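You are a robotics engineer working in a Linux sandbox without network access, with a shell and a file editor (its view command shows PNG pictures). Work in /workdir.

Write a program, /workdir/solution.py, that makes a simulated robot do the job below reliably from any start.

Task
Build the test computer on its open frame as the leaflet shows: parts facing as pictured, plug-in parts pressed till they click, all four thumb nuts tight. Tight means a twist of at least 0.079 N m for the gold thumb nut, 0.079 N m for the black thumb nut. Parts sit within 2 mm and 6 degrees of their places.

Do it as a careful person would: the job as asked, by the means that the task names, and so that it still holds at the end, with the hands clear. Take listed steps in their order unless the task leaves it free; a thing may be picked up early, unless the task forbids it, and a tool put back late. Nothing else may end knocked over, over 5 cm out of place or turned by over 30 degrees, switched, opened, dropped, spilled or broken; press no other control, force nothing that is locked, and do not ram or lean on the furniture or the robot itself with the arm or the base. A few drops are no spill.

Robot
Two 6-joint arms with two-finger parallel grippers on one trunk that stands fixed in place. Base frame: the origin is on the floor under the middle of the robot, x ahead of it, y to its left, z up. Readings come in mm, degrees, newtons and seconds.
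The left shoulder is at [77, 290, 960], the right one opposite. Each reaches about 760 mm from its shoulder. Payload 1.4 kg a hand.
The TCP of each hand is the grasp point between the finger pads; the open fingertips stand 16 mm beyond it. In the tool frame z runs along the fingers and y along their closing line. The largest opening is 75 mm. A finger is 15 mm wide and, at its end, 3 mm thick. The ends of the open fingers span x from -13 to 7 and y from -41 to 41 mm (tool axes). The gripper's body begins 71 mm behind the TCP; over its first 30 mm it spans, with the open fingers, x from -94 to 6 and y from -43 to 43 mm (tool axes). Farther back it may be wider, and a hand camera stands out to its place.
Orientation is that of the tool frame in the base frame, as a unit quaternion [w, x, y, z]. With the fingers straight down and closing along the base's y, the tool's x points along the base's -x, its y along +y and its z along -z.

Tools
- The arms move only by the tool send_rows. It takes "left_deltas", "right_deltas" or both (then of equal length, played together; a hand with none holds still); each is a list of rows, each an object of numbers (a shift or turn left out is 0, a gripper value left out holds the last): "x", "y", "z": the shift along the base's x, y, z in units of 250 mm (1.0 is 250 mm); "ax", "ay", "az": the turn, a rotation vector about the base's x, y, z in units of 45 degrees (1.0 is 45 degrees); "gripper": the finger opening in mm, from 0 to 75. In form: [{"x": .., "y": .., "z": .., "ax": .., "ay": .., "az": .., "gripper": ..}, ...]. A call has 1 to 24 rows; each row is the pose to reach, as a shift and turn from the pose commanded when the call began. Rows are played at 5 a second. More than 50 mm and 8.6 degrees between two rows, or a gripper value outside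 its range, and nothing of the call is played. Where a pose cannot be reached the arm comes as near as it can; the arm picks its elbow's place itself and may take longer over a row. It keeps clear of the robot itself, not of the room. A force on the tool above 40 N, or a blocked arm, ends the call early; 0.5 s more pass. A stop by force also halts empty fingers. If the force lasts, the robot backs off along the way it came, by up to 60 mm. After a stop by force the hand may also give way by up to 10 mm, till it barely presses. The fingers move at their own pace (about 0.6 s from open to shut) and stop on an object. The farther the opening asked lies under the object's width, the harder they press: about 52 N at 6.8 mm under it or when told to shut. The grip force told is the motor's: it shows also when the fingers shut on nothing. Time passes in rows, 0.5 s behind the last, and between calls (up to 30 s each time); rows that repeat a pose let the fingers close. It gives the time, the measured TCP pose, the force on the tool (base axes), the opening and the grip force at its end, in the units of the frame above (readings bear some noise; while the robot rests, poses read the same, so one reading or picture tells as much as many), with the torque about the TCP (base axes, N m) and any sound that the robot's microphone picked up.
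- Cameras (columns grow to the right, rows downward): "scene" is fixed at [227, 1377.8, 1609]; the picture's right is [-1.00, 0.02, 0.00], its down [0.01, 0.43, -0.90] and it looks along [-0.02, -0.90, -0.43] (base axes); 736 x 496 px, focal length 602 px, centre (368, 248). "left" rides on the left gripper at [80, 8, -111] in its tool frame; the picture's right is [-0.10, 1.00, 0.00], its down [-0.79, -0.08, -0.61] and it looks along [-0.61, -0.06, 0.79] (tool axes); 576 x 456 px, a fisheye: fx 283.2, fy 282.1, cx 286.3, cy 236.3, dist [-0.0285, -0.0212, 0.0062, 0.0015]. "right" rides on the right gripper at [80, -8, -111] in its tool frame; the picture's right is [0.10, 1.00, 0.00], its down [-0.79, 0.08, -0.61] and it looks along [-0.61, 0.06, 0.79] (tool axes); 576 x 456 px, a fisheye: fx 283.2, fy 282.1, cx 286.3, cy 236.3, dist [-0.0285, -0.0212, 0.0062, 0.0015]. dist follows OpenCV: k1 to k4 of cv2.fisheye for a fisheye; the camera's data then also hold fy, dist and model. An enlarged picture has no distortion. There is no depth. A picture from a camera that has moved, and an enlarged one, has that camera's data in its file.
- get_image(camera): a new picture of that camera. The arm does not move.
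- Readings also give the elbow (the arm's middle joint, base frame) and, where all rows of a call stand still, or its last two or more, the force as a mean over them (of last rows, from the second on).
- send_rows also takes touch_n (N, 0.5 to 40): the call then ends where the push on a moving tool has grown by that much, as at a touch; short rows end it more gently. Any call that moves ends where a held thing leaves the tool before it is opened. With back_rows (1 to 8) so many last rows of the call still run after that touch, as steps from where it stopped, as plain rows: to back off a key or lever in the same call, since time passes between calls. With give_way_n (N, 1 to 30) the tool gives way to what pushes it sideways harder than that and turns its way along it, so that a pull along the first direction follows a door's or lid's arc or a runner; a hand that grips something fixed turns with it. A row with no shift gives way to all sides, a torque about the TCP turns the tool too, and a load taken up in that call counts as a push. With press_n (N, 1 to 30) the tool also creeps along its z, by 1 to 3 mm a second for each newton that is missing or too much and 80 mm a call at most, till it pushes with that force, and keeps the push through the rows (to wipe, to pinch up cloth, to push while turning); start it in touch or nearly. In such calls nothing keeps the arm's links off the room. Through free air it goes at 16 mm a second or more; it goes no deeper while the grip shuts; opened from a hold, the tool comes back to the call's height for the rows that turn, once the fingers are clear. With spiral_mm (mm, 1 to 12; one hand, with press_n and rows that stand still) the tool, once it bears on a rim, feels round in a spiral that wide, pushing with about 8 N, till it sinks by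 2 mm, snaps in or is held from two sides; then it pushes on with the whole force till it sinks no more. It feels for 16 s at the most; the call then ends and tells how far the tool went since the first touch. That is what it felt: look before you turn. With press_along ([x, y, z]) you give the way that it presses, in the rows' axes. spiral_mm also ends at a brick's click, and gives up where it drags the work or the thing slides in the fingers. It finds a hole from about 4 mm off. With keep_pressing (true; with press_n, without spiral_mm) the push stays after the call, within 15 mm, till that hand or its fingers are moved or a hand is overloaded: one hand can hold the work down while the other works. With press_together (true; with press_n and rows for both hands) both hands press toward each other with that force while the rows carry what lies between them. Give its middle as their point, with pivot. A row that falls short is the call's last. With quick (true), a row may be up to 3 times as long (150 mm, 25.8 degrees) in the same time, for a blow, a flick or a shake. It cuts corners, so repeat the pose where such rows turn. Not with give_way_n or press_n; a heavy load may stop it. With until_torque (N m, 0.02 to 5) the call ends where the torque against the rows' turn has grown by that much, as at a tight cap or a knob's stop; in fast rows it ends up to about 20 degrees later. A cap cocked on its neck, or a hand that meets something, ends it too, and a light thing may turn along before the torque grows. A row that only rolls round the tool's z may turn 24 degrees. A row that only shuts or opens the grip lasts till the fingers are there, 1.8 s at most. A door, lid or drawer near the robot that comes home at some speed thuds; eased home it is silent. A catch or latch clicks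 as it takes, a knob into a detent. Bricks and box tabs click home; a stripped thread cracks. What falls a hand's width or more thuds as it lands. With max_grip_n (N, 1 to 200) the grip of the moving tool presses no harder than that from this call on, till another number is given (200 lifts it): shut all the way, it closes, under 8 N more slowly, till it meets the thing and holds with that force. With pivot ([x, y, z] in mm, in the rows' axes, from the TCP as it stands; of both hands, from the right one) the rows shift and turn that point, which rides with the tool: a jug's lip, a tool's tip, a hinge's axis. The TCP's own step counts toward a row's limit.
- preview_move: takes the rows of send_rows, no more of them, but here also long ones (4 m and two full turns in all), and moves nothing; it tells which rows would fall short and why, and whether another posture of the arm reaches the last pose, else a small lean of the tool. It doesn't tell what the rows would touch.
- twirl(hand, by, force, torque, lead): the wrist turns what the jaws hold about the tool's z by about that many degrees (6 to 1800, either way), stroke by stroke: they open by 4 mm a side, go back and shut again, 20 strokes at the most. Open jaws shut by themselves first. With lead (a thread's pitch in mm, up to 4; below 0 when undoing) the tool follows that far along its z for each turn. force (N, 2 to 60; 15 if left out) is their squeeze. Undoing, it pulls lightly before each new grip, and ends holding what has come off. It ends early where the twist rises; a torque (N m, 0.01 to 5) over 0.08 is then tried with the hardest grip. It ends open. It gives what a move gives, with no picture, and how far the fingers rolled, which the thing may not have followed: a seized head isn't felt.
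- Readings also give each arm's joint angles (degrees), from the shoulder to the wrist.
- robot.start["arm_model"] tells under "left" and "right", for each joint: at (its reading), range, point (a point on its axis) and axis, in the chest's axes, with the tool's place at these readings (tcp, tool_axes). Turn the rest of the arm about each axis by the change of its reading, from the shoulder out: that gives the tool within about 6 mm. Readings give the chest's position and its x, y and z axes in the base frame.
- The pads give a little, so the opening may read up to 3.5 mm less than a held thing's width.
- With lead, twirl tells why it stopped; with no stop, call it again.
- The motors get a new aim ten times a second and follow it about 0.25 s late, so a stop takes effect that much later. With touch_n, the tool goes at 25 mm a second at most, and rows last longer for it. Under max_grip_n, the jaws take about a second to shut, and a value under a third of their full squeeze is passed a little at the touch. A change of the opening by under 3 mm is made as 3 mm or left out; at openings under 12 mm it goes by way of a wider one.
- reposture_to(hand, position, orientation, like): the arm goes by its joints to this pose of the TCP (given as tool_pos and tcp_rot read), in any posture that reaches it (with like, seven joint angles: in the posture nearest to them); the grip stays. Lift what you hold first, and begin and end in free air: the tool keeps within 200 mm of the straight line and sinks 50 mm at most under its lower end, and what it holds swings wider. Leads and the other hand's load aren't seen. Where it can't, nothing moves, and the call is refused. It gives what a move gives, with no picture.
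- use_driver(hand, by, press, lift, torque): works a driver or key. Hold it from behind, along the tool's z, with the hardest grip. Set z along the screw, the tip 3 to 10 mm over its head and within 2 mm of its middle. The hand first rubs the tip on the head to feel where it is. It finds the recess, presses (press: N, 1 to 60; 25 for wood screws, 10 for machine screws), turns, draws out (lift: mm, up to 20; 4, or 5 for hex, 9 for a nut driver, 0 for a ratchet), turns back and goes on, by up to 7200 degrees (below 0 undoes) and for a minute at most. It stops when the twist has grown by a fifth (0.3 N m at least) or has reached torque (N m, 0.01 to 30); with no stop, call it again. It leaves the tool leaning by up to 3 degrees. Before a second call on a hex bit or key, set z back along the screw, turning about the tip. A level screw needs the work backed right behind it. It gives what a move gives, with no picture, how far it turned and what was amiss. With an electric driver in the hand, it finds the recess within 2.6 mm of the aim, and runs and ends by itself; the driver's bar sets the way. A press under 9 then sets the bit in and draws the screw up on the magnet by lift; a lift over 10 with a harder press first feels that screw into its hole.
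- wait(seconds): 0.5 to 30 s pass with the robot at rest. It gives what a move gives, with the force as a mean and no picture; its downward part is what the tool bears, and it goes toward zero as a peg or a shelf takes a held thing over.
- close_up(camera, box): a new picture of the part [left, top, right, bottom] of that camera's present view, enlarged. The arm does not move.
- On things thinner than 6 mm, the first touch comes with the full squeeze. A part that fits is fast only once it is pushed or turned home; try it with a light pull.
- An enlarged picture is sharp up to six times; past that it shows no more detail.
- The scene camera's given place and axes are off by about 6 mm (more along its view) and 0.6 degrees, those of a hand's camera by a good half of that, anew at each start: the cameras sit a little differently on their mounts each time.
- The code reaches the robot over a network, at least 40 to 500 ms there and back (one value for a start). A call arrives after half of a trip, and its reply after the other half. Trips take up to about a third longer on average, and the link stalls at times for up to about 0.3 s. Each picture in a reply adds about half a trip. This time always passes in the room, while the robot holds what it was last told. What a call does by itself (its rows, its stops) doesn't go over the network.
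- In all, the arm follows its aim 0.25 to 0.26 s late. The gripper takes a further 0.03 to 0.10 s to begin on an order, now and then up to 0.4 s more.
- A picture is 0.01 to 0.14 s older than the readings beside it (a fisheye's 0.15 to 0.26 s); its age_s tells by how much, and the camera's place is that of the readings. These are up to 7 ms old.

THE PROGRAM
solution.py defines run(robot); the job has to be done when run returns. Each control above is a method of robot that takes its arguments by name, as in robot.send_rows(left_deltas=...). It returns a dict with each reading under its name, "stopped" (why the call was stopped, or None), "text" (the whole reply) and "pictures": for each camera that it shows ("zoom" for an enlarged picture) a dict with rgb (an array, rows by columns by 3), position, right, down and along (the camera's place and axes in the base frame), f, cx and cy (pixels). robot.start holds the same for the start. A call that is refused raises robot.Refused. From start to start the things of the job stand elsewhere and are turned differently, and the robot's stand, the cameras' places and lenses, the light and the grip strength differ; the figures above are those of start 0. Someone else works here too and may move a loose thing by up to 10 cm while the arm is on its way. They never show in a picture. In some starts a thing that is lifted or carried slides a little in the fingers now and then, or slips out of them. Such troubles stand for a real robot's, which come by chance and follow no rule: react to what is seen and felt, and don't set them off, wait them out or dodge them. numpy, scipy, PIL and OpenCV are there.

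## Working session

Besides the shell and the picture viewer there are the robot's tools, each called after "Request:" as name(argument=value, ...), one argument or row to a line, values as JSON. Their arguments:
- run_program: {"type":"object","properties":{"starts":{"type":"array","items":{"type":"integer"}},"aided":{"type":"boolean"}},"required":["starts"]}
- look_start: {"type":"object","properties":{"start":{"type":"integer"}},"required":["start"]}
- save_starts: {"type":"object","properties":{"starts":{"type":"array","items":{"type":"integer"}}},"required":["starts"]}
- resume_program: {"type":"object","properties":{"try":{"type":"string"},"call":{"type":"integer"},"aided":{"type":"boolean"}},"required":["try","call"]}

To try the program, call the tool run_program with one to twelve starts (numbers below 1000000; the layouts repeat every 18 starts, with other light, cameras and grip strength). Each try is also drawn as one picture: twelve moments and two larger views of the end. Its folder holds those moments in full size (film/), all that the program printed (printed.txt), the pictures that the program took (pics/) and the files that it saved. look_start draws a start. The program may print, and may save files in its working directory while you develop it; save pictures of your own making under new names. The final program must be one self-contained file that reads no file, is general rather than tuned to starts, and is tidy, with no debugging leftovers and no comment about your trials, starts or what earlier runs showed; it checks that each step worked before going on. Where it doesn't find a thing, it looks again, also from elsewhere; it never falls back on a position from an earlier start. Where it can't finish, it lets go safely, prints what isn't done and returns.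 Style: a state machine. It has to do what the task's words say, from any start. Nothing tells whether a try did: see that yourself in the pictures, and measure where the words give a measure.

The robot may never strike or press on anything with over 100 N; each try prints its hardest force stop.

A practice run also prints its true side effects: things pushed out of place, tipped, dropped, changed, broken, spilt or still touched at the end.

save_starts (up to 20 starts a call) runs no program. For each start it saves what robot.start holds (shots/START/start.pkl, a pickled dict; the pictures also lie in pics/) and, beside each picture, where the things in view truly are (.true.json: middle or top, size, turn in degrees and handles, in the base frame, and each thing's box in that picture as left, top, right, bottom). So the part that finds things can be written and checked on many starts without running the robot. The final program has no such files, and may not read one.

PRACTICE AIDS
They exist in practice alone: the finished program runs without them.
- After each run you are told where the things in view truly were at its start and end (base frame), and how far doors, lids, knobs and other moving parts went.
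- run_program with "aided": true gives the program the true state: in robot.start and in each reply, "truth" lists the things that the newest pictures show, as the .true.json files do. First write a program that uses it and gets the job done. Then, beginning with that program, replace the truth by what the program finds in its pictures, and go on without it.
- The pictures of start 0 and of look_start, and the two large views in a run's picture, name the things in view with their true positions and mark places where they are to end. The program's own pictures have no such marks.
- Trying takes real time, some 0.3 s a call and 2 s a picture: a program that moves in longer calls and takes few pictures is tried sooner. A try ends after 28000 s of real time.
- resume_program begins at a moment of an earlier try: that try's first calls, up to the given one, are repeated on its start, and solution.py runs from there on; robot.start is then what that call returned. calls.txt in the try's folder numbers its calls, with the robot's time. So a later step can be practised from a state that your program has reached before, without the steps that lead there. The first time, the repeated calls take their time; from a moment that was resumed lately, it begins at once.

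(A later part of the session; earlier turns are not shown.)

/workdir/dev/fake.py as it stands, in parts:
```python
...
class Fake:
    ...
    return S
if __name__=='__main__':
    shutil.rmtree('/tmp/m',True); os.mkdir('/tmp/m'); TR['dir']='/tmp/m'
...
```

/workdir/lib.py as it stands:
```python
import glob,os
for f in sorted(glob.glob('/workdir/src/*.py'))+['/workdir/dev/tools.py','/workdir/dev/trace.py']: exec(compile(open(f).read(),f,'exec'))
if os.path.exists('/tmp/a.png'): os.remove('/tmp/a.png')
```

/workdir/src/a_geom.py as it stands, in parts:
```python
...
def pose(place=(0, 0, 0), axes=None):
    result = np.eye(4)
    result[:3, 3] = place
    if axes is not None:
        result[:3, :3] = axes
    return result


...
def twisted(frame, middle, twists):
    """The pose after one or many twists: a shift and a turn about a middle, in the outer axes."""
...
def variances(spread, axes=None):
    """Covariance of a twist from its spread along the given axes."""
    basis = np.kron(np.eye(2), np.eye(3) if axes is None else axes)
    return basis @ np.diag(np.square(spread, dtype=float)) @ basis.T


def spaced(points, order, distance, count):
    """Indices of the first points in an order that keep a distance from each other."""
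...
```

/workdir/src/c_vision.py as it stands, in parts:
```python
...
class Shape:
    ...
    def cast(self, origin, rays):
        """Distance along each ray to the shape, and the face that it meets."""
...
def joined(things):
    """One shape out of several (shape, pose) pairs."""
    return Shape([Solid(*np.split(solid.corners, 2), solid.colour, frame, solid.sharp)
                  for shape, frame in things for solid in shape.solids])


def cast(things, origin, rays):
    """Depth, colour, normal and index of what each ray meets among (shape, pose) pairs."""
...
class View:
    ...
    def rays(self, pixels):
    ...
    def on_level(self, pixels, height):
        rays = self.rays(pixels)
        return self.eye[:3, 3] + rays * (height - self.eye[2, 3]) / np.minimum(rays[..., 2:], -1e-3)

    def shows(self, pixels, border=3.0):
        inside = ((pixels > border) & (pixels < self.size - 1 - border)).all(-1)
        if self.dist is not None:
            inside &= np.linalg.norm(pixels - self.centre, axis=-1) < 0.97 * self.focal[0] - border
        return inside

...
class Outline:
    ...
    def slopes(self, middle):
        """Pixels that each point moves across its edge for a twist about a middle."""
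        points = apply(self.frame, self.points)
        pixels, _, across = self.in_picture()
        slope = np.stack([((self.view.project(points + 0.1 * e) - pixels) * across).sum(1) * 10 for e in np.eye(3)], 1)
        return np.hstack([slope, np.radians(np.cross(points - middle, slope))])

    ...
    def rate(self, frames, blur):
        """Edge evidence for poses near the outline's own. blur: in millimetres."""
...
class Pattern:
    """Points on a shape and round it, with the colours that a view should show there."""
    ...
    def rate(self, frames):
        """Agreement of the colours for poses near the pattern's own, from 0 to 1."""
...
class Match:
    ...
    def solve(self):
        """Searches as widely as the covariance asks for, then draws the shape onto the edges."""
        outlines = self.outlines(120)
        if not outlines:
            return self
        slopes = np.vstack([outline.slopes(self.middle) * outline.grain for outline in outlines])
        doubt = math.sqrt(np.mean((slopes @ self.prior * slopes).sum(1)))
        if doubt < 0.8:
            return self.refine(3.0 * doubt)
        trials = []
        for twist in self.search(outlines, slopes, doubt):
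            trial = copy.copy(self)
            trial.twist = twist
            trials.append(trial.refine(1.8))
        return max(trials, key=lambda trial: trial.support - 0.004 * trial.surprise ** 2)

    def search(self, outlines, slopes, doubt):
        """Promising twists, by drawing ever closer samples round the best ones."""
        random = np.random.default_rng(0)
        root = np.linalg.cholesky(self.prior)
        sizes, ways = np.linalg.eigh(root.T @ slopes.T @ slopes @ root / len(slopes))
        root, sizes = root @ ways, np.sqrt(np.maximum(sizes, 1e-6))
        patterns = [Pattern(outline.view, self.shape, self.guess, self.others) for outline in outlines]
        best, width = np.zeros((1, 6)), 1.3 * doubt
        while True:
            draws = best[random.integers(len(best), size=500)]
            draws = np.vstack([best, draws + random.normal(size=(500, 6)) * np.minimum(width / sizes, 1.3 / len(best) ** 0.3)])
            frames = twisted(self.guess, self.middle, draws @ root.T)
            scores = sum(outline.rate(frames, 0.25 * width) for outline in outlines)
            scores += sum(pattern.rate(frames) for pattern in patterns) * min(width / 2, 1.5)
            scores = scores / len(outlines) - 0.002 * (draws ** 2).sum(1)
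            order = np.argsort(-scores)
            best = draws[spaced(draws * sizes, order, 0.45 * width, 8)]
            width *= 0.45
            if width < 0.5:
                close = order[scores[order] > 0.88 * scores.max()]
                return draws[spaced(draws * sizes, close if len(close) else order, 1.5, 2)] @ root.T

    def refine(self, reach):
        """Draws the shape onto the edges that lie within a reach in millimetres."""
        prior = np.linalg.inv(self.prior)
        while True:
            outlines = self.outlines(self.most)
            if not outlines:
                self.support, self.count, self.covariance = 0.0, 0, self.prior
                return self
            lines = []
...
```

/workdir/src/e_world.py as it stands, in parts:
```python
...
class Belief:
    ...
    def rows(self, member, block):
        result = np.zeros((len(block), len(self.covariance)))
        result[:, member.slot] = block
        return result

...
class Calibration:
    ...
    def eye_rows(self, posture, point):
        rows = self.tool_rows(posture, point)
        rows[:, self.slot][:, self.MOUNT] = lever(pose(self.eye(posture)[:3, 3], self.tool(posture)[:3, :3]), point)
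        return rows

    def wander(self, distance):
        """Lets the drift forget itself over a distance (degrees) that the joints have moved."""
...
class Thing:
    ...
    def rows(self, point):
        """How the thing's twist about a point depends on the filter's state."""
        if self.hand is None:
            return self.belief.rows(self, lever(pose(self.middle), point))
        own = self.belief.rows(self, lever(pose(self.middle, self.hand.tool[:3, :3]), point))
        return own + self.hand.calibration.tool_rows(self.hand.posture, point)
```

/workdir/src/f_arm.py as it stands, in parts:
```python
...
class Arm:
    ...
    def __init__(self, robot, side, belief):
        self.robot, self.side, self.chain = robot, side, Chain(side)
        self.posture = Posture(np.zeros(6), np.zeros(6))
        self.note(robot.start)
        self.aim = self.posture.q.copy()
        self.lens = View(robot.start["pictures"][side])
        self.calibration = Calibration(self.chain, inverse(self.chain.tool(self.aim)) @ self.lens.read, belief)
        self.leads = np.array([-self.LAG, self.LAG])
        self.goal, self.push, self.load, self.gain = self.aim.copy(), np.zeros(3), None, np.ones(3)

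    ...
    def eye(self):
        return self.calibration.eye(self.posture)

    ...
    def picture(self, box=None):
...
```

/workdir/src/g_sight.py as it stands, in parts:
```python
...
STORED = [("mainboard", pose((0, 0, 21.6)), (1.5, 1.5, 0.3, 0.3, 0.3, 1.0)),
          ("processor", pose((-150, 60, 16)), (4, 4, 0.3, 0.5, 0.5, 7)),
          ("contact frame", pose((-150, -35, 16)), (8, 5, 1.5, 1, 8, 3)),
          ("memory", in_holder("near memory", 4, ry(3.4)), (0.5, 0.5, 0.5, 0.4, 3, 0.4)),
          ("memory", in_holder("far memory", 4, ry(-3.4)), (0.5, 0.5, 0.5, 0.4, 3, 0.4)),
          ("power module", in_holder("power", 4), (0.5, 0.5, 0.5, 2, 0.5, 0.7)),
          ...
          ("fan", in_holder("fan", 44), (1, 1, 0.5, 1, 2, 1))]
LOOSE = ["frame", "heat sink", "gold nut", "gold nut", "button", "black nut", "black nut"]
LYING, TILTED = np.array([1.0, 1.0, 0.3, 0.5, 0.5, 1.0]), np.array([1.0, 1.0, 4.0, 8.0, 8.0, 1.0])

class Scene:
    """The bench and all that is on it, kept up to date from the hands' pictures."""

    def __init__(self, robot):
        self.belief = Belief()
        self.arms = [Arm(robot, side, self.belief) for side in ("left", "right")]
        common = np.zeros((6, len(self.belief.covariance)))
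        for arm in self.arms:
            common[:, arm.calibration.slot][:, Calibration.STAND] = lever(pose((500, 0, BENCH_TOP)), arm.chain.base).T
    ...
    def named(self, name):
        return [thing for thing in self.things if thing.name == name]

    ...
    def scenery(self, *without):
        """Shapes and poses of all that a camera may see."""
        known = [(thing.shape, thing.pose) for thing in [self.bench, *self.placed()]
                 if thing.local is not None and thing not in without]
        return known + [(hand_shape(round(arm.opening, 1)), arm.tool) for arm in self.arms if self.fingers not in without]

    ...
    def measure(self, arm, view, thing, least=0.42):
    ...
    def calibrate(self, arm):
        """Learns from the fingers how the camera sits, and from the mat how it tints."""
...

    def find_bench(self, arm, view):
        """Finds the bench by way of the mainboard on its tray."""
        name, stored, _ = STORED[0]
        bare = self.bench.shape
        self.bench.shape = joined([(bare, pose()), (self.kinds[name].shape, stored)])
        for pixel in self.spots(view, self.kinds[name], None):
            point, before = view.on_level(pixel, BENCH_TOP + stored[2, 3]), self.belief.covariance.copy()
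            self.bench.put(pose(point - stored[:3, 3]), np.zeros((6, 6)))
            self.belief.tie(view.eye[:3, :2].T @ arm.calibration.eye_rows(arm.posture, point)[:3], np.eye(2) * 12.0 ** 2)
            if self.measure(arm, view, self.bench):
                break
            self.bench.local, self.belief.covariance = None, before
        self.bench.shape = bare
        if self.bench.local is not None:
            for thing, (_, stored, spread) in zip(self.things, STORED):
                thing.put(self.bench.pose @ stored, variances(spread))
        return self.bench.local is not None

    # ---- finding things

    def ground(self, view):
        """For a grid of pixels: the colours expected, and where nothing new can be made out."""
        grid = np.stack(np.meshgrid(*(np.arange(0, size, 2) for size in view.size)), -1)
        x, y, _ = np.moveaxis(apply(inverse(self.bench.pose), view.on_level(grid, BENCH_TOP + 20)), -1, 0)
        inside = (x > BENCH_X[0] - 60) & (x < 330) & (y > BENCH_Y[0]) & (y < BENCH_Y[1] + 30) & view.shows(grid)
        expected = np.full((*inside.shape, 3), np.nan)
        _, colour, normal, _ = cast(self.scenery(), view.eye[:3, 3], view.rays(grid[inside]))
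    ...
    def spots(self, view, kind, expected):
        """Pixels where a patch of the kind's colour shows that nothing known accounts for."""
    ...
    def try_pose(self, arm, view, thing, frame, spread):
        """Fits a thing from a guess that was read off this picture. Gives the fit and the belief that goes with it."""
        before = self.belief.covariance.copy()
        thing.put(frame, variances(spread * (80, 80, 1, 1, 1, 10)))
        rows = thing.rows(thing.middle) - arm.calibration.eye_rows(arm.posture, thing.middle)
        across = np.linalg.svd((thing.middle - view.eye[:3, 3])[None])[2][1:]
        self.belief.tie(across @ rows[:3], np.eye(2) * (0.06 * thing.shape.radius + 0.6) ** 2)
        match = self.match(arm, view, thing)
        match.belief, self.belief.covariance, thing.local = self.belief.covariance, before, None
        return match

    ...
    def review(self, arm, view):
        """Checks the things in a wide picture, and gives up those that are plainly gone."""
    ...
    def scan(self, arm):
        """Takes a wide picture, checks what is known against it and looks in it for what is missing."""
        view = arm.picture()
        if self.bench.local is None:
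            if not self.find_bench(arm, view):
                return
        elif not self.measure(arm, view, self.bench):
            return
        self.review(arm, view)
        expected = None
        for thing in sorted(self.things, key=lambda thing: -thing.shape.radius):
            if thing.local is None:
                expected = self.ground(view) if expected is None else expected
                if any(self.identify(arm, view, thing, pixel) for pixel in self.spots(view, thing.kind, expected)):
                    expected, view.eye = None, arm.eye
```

View /tmp/a.png

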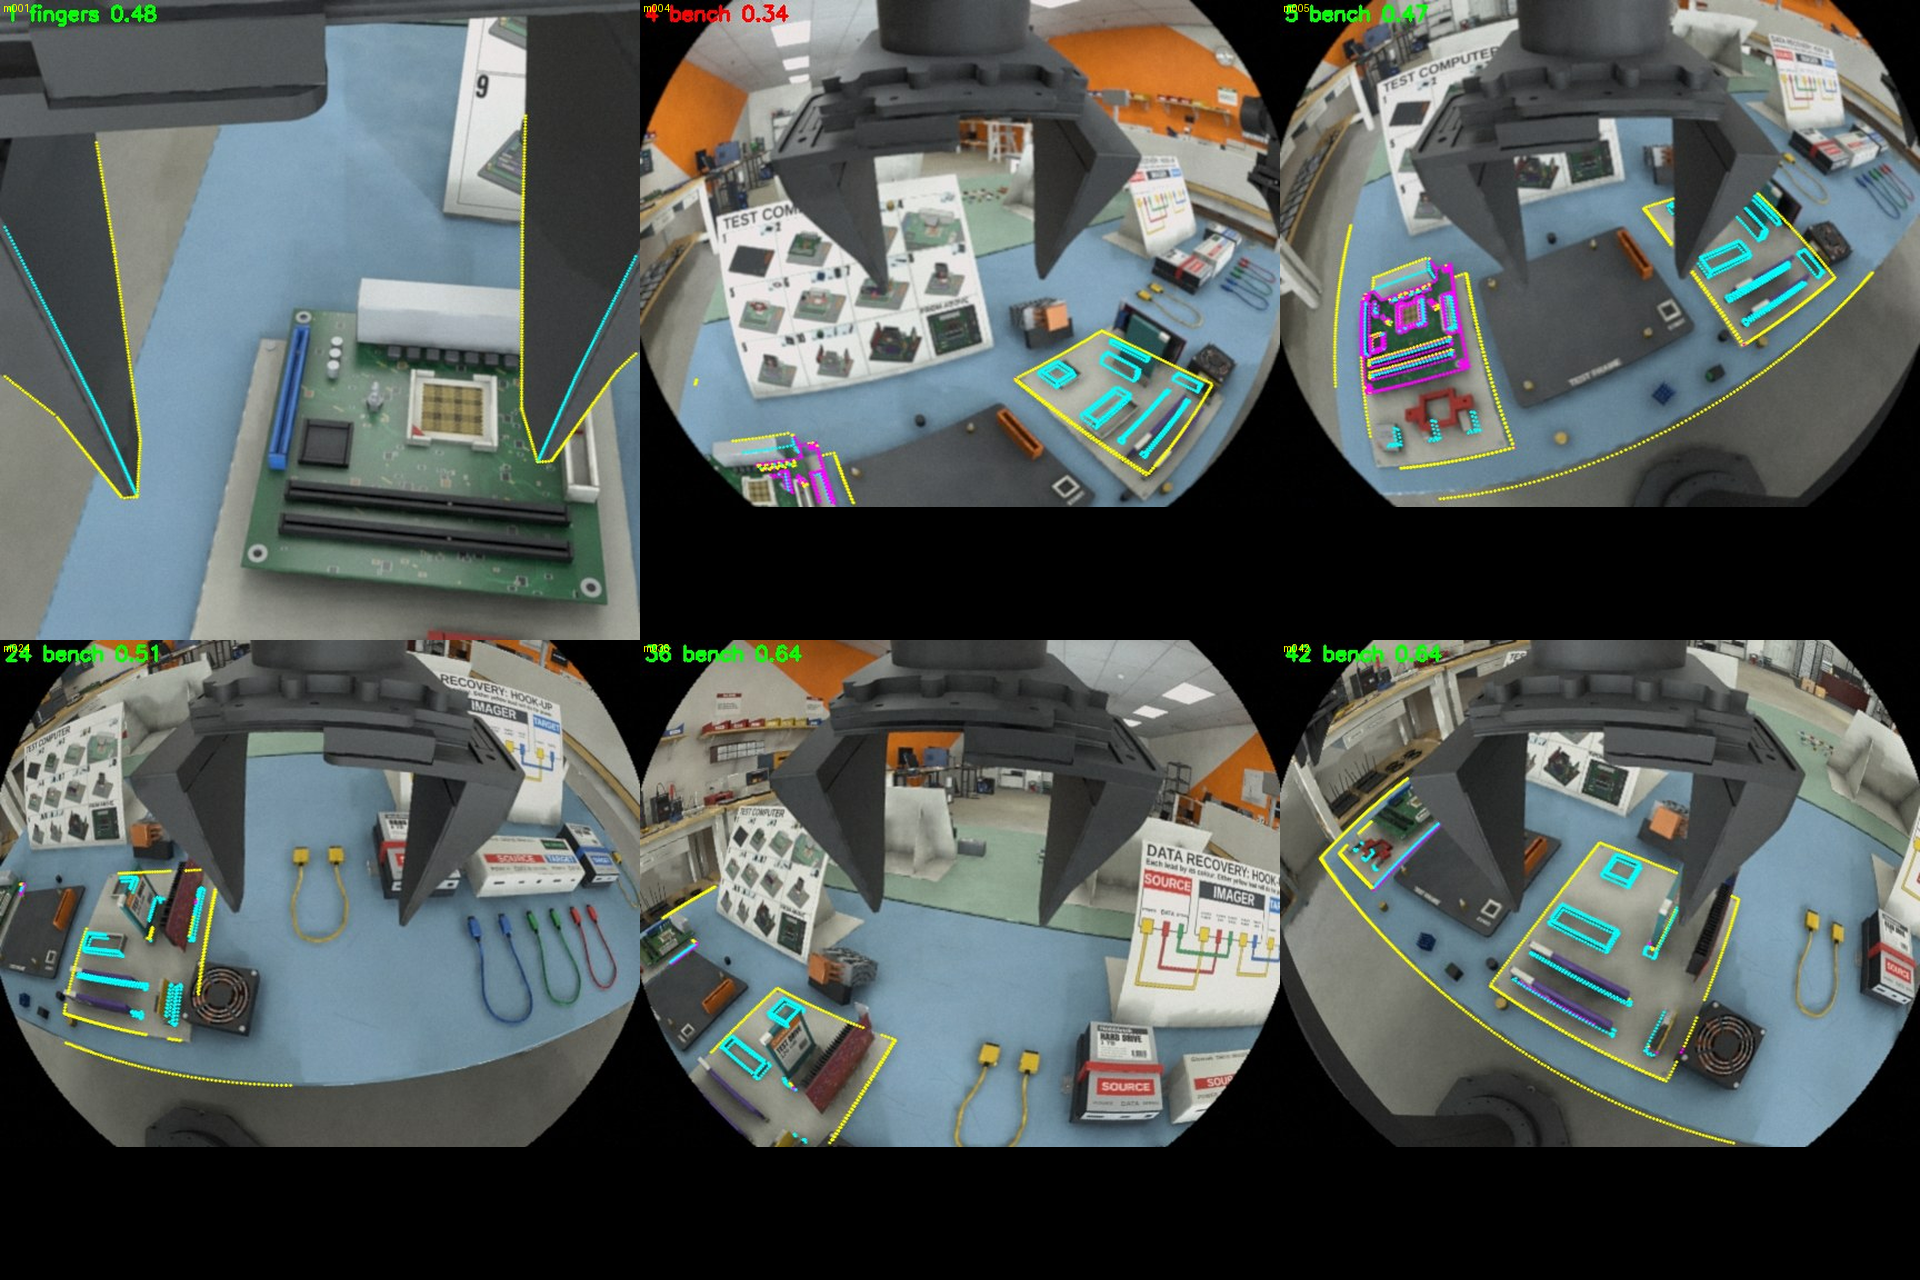

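```bash
cd /workdir && python3 - <<'E'
s=open('src/c_vision.py').read()
old=s[s.index('    def search(self, outlines, slopes, doubt):'):s.index('    def refine(self, reach):')]
new='''    def search(self, outlines, slopes, doubt):
        """Promising twists, by drawing ever closer samples round the best ones."""
        random = np.random.default_rng(0)
        root = np.linalg.cholesky(self.prior)
        sizes, ways = np.linalg.eigh(root.T @ slopes.T @ slopes @ root / len(slopes))
        root, sizes = root @ ways, np.sqrt(np.maximum(sizes, 1e-6))
        across = int(np.clip(self.shape.radius / 8, 18, 50))
        patterns = [Pattern(outline.view, self.shape, self.guess, self.others, across) for outline in outlines]
        best, width = np.zeros((1, 6)), 1.3 * doubt
        finest = max(0.5, min(outline.grain for outline in outlines))
        while True:
            steps = random.normal(size=(400, 6)) * np.minimum(width / sizes, 1.3 / len(best) ** 0.3)
            draws = np.vstack([best, best[random.integers(len(best), size=400)] + steps * random.uniform(0.3, 1, (400, 1))])
            frames = twisted(self.guess, self.middle, draws @ root.T)
            scores = sum(outline.rate(frames, 0.2 * width) for outline in outlines)
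            scores += sum(pattern.rate(frames) for pattern in patterns) * min(width / finest / 3, 2.0)
            scores = scores / len(outlines) - 0.002 * (draws ** 2).sum(1)
            order = np.argsort(-scores)
            best = draws[spaced(draws * sizes, order, 0.35 * width, 8)]
            width *= 0.8 if doubt > 8 else 0.55
            if width < finest:
                close = order[scores[order] > 0.88 * scores.max()]
                return draws[spaced(draws * sizes, close if len(close) else order, 2 * finest, 2)] @ root.T

'''
s=s.replace(old,new)
s=s.replace("trials.append(trial.refine(1.8))","trials.append(trial.refine(max(1.8, 0.15 * doubt)))")
open('src/c_vision.py','w').write(s)
s=open('src/g_sight.py').read()
old=s[s.index('    def find_bench(self'):s.index('    # ---- finding things')]
new='''    def orient(self, arm, view):
        """Finds the bench in an arm's first pictures, with the help of the parts stored on it."""
        bare = self.bench.shape
        stock = [(self.kinds[name].shape, stored) for name, stored, spread in STORED if name in LANDMARKS]
        self.bench.shape, things, self.things = joined([(bare, pose()), *stock]), self.things, []
        if self.bench.local is not None:
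            arm.oriented = self.measure(arm, view, self.bench, 0.52)
        else:
            arm.oriented = any(self.try_bench(arm, view, pixel) for pixel in self.spots(view, self.kinds["mainboard"], None))
            for thing, (_, stored, spread) in zip(things, STORED if arm.oriented else ()):
                thing.put(self.bench.pose @ stored, variances(spread))
        self.bench.shape, self.things = bare, things
        return arm.oriented

    def try_bench(self, arm, view, pixel):
        """Takes a green patch for the mainboard on its tray, and sees whether the bench fits."""
        stored, before = STORED[0][1], self.belief.covariance.copy()
        point = view.on_level(pixel, BENCH_TOP + stored[2, 3])
        self.bench.put(pose(point - stored[:3, 3]), np.zeros((6, 6)))
        self.belief.tie(across_sight(view, point) @ arm.calibration.eye_rows(arm.posture, point)[:3], np.eye(2) * 20.0 ** 2)
        if not self.measure(arm, view, self.bench, 0.52):
            self.bench.local, self.belief.covariance = None, before
        return self.bench.local is not None

'''
s=s.replace(old,new)
s=s.replace('''        if self.bench.local is None:
            if not self.find_bench(arm, view):
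                return
        elif not self.measure(arm, view, self.bench):
            return
''','''        if not (self.measure(arm, view, self.bench) if arm.oriented else self.orient(arm, view)):
            return
''')
s=s.replace('''        across = np.linalg.svd((thing.middle - view.eye[:3, 3])[None])[2][1:]
        self.belief.tie(across @ rows[:3],''','''        self.belief.tie(across_sight(view, thing.middle) @ rows[:3],''')
s=s.replace('''LOOSE = [''','''LANDMARKS = ("mainboard", "memory", "power module", "drive", "card")
LOOSE = [''')
s=s.replace('''class Scene:''','''def across_sight(view, point):
    return np.linalg.svd((point - view.eye[:3, 3])[None])[2][1:]


class Scene:''')
open('src/g_sight.py','w').write(s)
s=open('src/f_arm.py').read()
s=s.replace("        self.goal, self.push, self.load, self.gain = self.aim.copy(), np.zeros(3), None, np.ones(3)","        self.goal, self.load, self.gain, self.oriented = self.aim.copy(), None, np.ones(3), False")
open('src/f_arm.py','w').write(s)
E
cat > /tmp/t.py <<'E'
exec(open('/workdir/dev/fake.py').read().split("if __name__")[0])
shutil.rmtree('/tmp/m',True); os.makedirs('/tmp/m',exist_ok=True); TR['dir']='/tmp/m'; TR['quiet']=True; TR['save']=False
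log=[]
def trace(what,*a):
    if what=='measure': log.append('%s%.2f/%.1f'%('' if a[2] else '!',a[1].quality,a[1].surprise))
for n in sys.argv[1:]:
    R=Fake(n); S=Scene(R); t=time.time(); log.clear()
    for k in (3,0,2,1,7,4,6,5):
        e=R.L[k]; A=S.arms[e['side']=='right']; A.calibration.wander(40)
        if k==3: S.arms[1].posture.q=R.L[4]['q']
        if k in(3,7): R.e=R.L[k-3]; S.calibrate(A); log.append('|')
        R.e=e; v=A.picture()
        S.measure(A,v,S.bench) if A.oriented else S.orient(A,v)
        if S.bench.local is not None: S.review(A,v)
        log.append(',')
        if k==1: A.posture.q=R.L[0]['q']
    print(n,'%.0fs'%(time.time()-t),' '.join(log).replace(' ,',','))
E
L=$(cd runs; ls -d 020_* 021_*); echo $L | tr ' ' '\n' | xargs -P2 -n8 env OMP_NUM_THREADS=1 python3 /tmp/t.py
```

```text
020_start8 5s 0.69/1.7 |, 0.56/1.0, 0.54/1.8, 0.66/2.2, 0.60/1.5 | 0.61/1.6, 0.55/2.5, 0.71/1.0, 0.62/1.0,
021_start11 6s 0.70/1.2 | 0.56/2.6, 0.58/2.2, 0.63/1.0, 0.69/1.7, 0.65/2.7 | 0.57/2.6, 0.57/4.4, 0.66/2.0, 0.62/1.5,
021_start14 7s 0.58/1.8 | 0.55/2.2, 0.58/1.2, 0.51/1.6, 0.54/1.6, 0.73/1.6 | 0.60/3.0, 0.61/3.5, 0.60/1.8, 0.65/0.9,
021_start15 8s 0.53/1.0 | !0.50/3.1, 0.58/2.1, 0.49/2.3, 0.60/3.7, 0.55/1.4 | 0.55/1.6, 0.63/2.1, 0.59/1.6, 0.60/1.3,
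021_start16 7s 0.57/1.6 | 0.57/1.8, 0.57/1.7, 0.63/1.2, 0.68/1.3, 0.61/2.2 | 0.56/2.2, 0.55/3.7, 0.59/1.7, 0.60/1.9,
021_start17 7s 0.64/1.4 | !0.39/2.2 0.56/4.3, 0.58/1.1, 0.54/2.3, 0.58/1.2, 0.55/1.1 | 0.57/2.2, 0.60/2.2, 0.62/1.2, 0.57/1.9,
021_start9 5s 0.53/1.1 | 0.53/2.1, 0.54/1.4, 0.59/1.0, 0.61/1.4, 0.64/3.2 | 0.58/0.8, 0.60/1.7, 0.59/0.8, 0.63/1.7,
020_start0 8s 0.48/1.9 | 0.53/2.0, 0.51/2.2, 0.58/2.1, 0.65/2.0, 0.66/1.5 | 0.56/2.1, 0.56/2.0, 0.59/1.4, 0.63/1.8,
020_start1 7s 0.52/2.0 | 0.56/2.7, 0.56/2.5, 0.59/1.8, 0.63/2.0, 0.60/2.2 | 0.58/2.3, 0.60/2.2, 0.54/1.0, 0.58/0.7,
020_start2 7s 0.52/1.8 | 0.57/3.4, 0.55/2.7, 0.53/2.7, 0.63/2.1, 0.49/1.7 | 0.57/1.1, 0.54/3.1, 0.65/1.3, 0.60/1.4,
020_start3 7s 0.51/3.4 | 0.55/2.6, 0.49/2.5, 0.50/2.2, 0.66/2.4, 0.60/2.4 | 0.62/2.2, 0.56/3.9, 0.63/2.5, 0.61/0.8,
020_start4 9s 0.55/2.0 | !0.52/2.0 !0.35/1.5, 0.58/1.4, 0.55/1.6, 0.70/1.4, 0.55/2.0 | 0.52/1.6, 0.60/2.5, 0.62/1.2, 0.67/1.2,
020_start5 7s 0.61/2.0 | 0.55/1.7, 0.61/1.5, 0.60/1.5, 0.65/2.8, 0.53/2.2 | 0.54/1.2, 0.58/3.0, 0.52/2.0, 0.59/1.2,
020_start6 5s 0.73/2.0 | 0.60/2.0, 0.62/2.0, 0.57/2.1, 0.60/1.4, 0.70/1.7 | 0.61/2.9, 0.64/2.8, 0.65/0.8, 0.61/2.9,
020_start7 7s 0.44/1.7 | !0.47/2.2,, !0.23/3.1,, 0.48/2.1 | !0.46/3.0,, !0.44/2.7,,
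```

```bash
cd /workdir && cat > /tmp/t.py <<'E'
exec(open('/workdir/dev/fake.py').read().split("if __name__")[0])
TR['quiet']=True; TR['save']=False
import collections
D=collections.defaultdict(list)
for n in sorted(os.path.basename(p) for p in glob.glob('runs/02[01]_*')):
    if n.endswith('t7'): continue
    R=Fake(n); S=Scene(R)
    for k in (3,0,2,1,7,4,6,5):
        e=R.L[k]; A=S.arms[e['side']=='right']; A.calibration.wander(40)
        if k==3: S.arms[1].posture.q=R.L[4]['q']
        if k in(3,7): R.e=R.L[k-3]; S.calibrate(A)
        R.e=e; v=A.picture()
        ok=S.measure(A,v,S.bench) if A.oriented else S.orient(A,v)
        if ok:
            v.eye=A.eye
            g=np.stack(np.meshgrid(np.arange(0,576,2),np.arange(0,456,2)),-1); sc=S.scenery(*S.named('fan'),*S.named('cooler'))
            d,c,nm,w=cast(sc,v.eye[:3,3],v.rays(g.reshape(-1,2)))
            key=np.nan_to_num(c@[65536,256,1],nan=-1).reshape(g.shape[:2])+0.25*np.round(nm[:,2]).reshape(g.shape[:2])
            good=(cv2.erode(key,np.ones((3,3)))==cv2.dilate(key,np.ones((3,3))))&(key>0)&v.shows(g,25)
            seen=v.rgb[::2,::2]; mat=np.median(seen[good&(key==np.dot(MAT,[65536,256,1])+.25)],0)
            D['mat'].append(mat)
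            for kk in np.unique(key[good]):
                m=good&(key==kk)
                if m.sum()>5: D[(tuple(c[m.ravel()][0].astype(int).tolist()),int(round(nm[m.ravel(),2].mean())))].append(np.median(seen[m],0)*MAT/mat)
        if k==1: A.posture.q=R.L[0]['q']
for k,v in sorted(D.items(),key=str): print(k,len(v),np.percentile(v,[10,50,90],0).round().astype(int).tolist())
E
python3 /tmp/t.py
```

```text
mat 109 [[96, 119, 130], [107, 133, 145], [117, 146, 160]]
((105, 94, 62), 1) 53 [[106, 99, 67], [117, 107, 74], [130, 120, 85]]
((110, 138, 152), 1) 109 [[110, 138, 152], [110, 138, 152], [110, 138, 152]]
((128, 60, 62), 0) 22 [[73, 44, 46], [91, 64, 60], [110, 84, 78]]
((135, 42, 38), 1) 24 [[129, 56, 50], [148, 63, 57], [172, 102, 93]]
((138, 137, 126), 0) 37 [[57, 58, 51], [80, 82, 73], [108, 107, 95]]
((138, 137, 126), 1) 107 [[122, 124, 113], [140, 141, 129], [158, 160, 147]]
((150, 152, 148), 0) 81 [[88, 96, 97], [123, 131, 130], [149, 161, 160]]
((150, 152, 148), 1) 74 [[147, 152, 149], [166, 172, 170], [191, 198, 193]]
((168, 166, 152), 0) 2 [[135, 138, 126], [139, 143, 131], [142, 148, 135]]
((168, 166, 152), 1) 12 [[106, 107, 100], [128, 129, 120], [149, 147, 139]]
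((175, 148, 50), 0) 9 [[106, 89, 26], [110, 94, 35], [123, 105, 43]]
((212, 215, 205), 0) 29 [[99, 102, 94], [109, 114, 106], [123, 127, 120]]
((212, 215, 205), 1) 6 [[192, 194, 181], [195, 198, 184], [219, 224, 206]]
((38, 80, 50), 1) 76 [[43, 80, 55], [49, 87, 61], [83, 110, 90]]
((40, 42, 44), -1) 33 [[46, 49, 50], [60, 61, 61], [77, 80, 79]]
((40, 42, 44), 0) 109 [[43, 43, 40], [53, 56, 54], [66, 69, 68]]
((42, 43, 42), 0) 58 [[11, 12, 11], [16, 16, 15], [41, 43, 41]]
((42, 43, 42), 1) 50 [[15, 16, 16], [21, 22, 22], [29, 31, 30]]
((42, 74, 125), 0) 2 [[26, 48, 76], [29, 52, 84], [32, 56, 92]]
((52, 92, 150), 0) 5 [[26, 60, 101], [28, 66, 111], [55, 93, 143]]
((52, 92, 150), 1) 4 [[40, 68, 115], [49, 78, 123], [58, 88, 133]]
((58, 60, 60), 0) 13 [[37, 38, 36], [41, 42, 40], [44, 44, 42]]
((58, 60, 60), 1) 26 [[57, 59, 59], [62, 65, 63], [73, 75, 75]]
((70, 126, 130), 0) 56 [[37, 73, 73], [43, 83, 82], [73, 111, 108]]
((70, 126, 130), 1) 7 [[56, 105, 107], [64, 119, 122], [82, 128, 129]]
((94, 72, 140), 0) 16 [[46, 40, 61], [55, 45, 74], [59, 49, 87]]
((94, 72, 140), 1) 10 [[75, 59, 110], [89, 73, 126], [94, 78, 132]]
```

```bash
cd /workdir && sed -i 's/^FINGER = .*/FINGER = (74, 77, 76)/; s/^GREEN, SILVER, WHITE, BLACK = .*/GREEN, SILVER, WHITE, BLACK = (50, 88, 62), (166, 170, 168), (172, 172, 158), (34, 35, 35)/; s/(135, 42, 38)/(142, 54, 49)/; s/(138, 137, 126)/(139, 140, 128)/' src/d_models.py && cat > dev/t_bench.py <<'E'
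exec(open('/workdir/dev/fake.py').read().split("if __name__")[0])
shutil.rmtree('/tmp/m',True); os.makedirs('/tmp/m',exist_ok=True); TR['dir']='/tmp/m'; TR['quiet']=True; TR['save']=False
log=[]
def trace(what,*a):
    if what=='measure': log.append('%s%.2f/%.1f'%('' if a[2] else '!',a[1].quality,a[1].surprise))
for n in sys.argv[1:]:
    R=Fake(n); S=Scene(R); t=time.time(); log.clear()
    for k in (0,3,2,1,7,4,6,5):
        e=R.L[k]; A=S.arms[e['side']=='right']; A.calibration.wander(40)
        if k==0: S.arms[1].posture.q=R.L[4]['q']
        if k in(0,7): R.e=R.L[k//7*4]; S.calibrate(A); log.append('|')
        R.e=e; v=A.picture()
        S.measure(A,v,S.bench) if A.oriented else S.orient(A,v)
        if S.bench.local is not None: S.review(A,v)
        log.append(',')
        if k==1: A.posture.q=R.L[0]['q']
    print(n,'%.0fs'%(time.time()-t),' '.join(log).replace(' ,',','))
E
L=$(cd runs; ls -d 020_* 021_*); echo $L | tr ' ' '\n' | xargs -P2 -n8 env OMP_NUM_THREADS=1 python3 dev/t_bench.py
```

```text
020_start8 6s 0.80/1.7 | 0.63/1.6, 0.61/1.1, 0.65/1.1, 0.70/2.0, 0.78/1.6 | 0.68/1.6, 0.62/2.2, 0.76/1.1, 0.67/0.8,
021_start11 8s 0.78/1.2 | 0.67/1.2, 0.64/2.0, 0.67/1.6, 0.70/1.8, 0.70/2.7 | 0.63/2.6, 0.67/3.1, 0.67/2.2, 0.69/1.7,
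021_start14 7s 0.80/1.8 | 0.68/1.7, 0.60/2.0, 0.59/0.7, 0.64/2.9, 0.85/1.6 | 0.67/3.4, 0.67/3.8, 0.69/1.8, 0.72/0.8,
021_start15 7s 0.76/1.1 | 0.69/2.0, 0.58/3.1, 0.65/1.0, 0.66/3.9, 0.76/1.4 | 0.66/1.8, 0.68/2.8, 0.63/1.6, 0.65/1.5,
021_start16 6s 0.79/1.6 | 0.67/1.8, 0.63/1.9, 0.68/1.2, 0.71/2.5, 0.82/2.2 | 0.65/2.3, 0.61/3.3, 0.62/1.8, 0.65/1.6,
021_start17 6s 0.78/1.4 | 0.65/2.3, 0.60/2.7, 0.63/1.0, 0.61/1.5, 0.79/1.1 | 0.65/2.0, 0.69/2.5, 0.67/1.7, 0.66/1.9,
021_start9 7s 0.74/1.1 | 0.61/2.5, 0.54/2.0, 0.55/1.4, 0.57/5.7, 0.77/3.2 | 0.67/2.3, 0.63/2.5, 0.61/2.5, 0.66/3.0,
020_start0 8s 0.73/1.9 | !0.39/2.3 !0.30/3.6, 0.57/1.4, 0.54/3.0, 0.68/2.4, 0.85/1.5 | 0.66/2.5, 0.61/1.8, 0.66/1.0, 0.70/2.1,
020_start1 13s 0.77/2.0 | !0.50/4.4 !0.28/4.3 !0.38/1.7, 0.60/1.9, 0.62/4.1, 0.67/4.0, 0.84/2.2 | 0.66/1.9, 0.67/1.4, 0.57/1.1, 0.65/0.4,
020_start2 7s 0.77/1.8 | 0.67/2.6, 0.58/4.3, 0.65/1.3, 0.69/2.7, 0.76/1.7 | 0.66/1.5, 0.62/1.0, 0.71/0.6, 0.64/0.8,
020_start3 6s 0.75/3.4 | 0.62/2.7, 0.55/2.6, 0.57/1.3, 0.68/4.3, 0.75/2.4 | 0.70/2.6, 0.63/3.0, 0.67/2.4, 0.66/0.8,
020_start4 7s 0.73/2.1 | 0.70/1.4, 0.62/1.3, 0.64/1.4, 0.75/1.6, 0.77/2.0 | 0.63/1.8, 0.66/2.2, 0.69/1.4, 0.71/1.4,
020_start5 7s 0.77/2.0 | 0.66/1.7, 0.60/1.3, 0.66/1.4, 0.70/2.8, 0.75/2.2 | 0.64/1.1, 0.64/2.5, 0.57/1.9, 0.63/1.3,
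020_start6 6s 0.79/2.0 | 0.72/1.3, 0.58/1.0, 0.68/1.1, 0.62/1.1, 0.80/1.7 | 0.68/2.8, 0.67/2.9, 0.66/1.2, 0.65/2.7,
020_start7 5s 0.73/1.8 | 0.56/3.3, 0.56/2.1, 0.57/0.9, 0.59/2.4, 0.80/2.1 | 0.60/1.1, 0.60/1.6, 0.56/1.0, 0.58/0.5,
```

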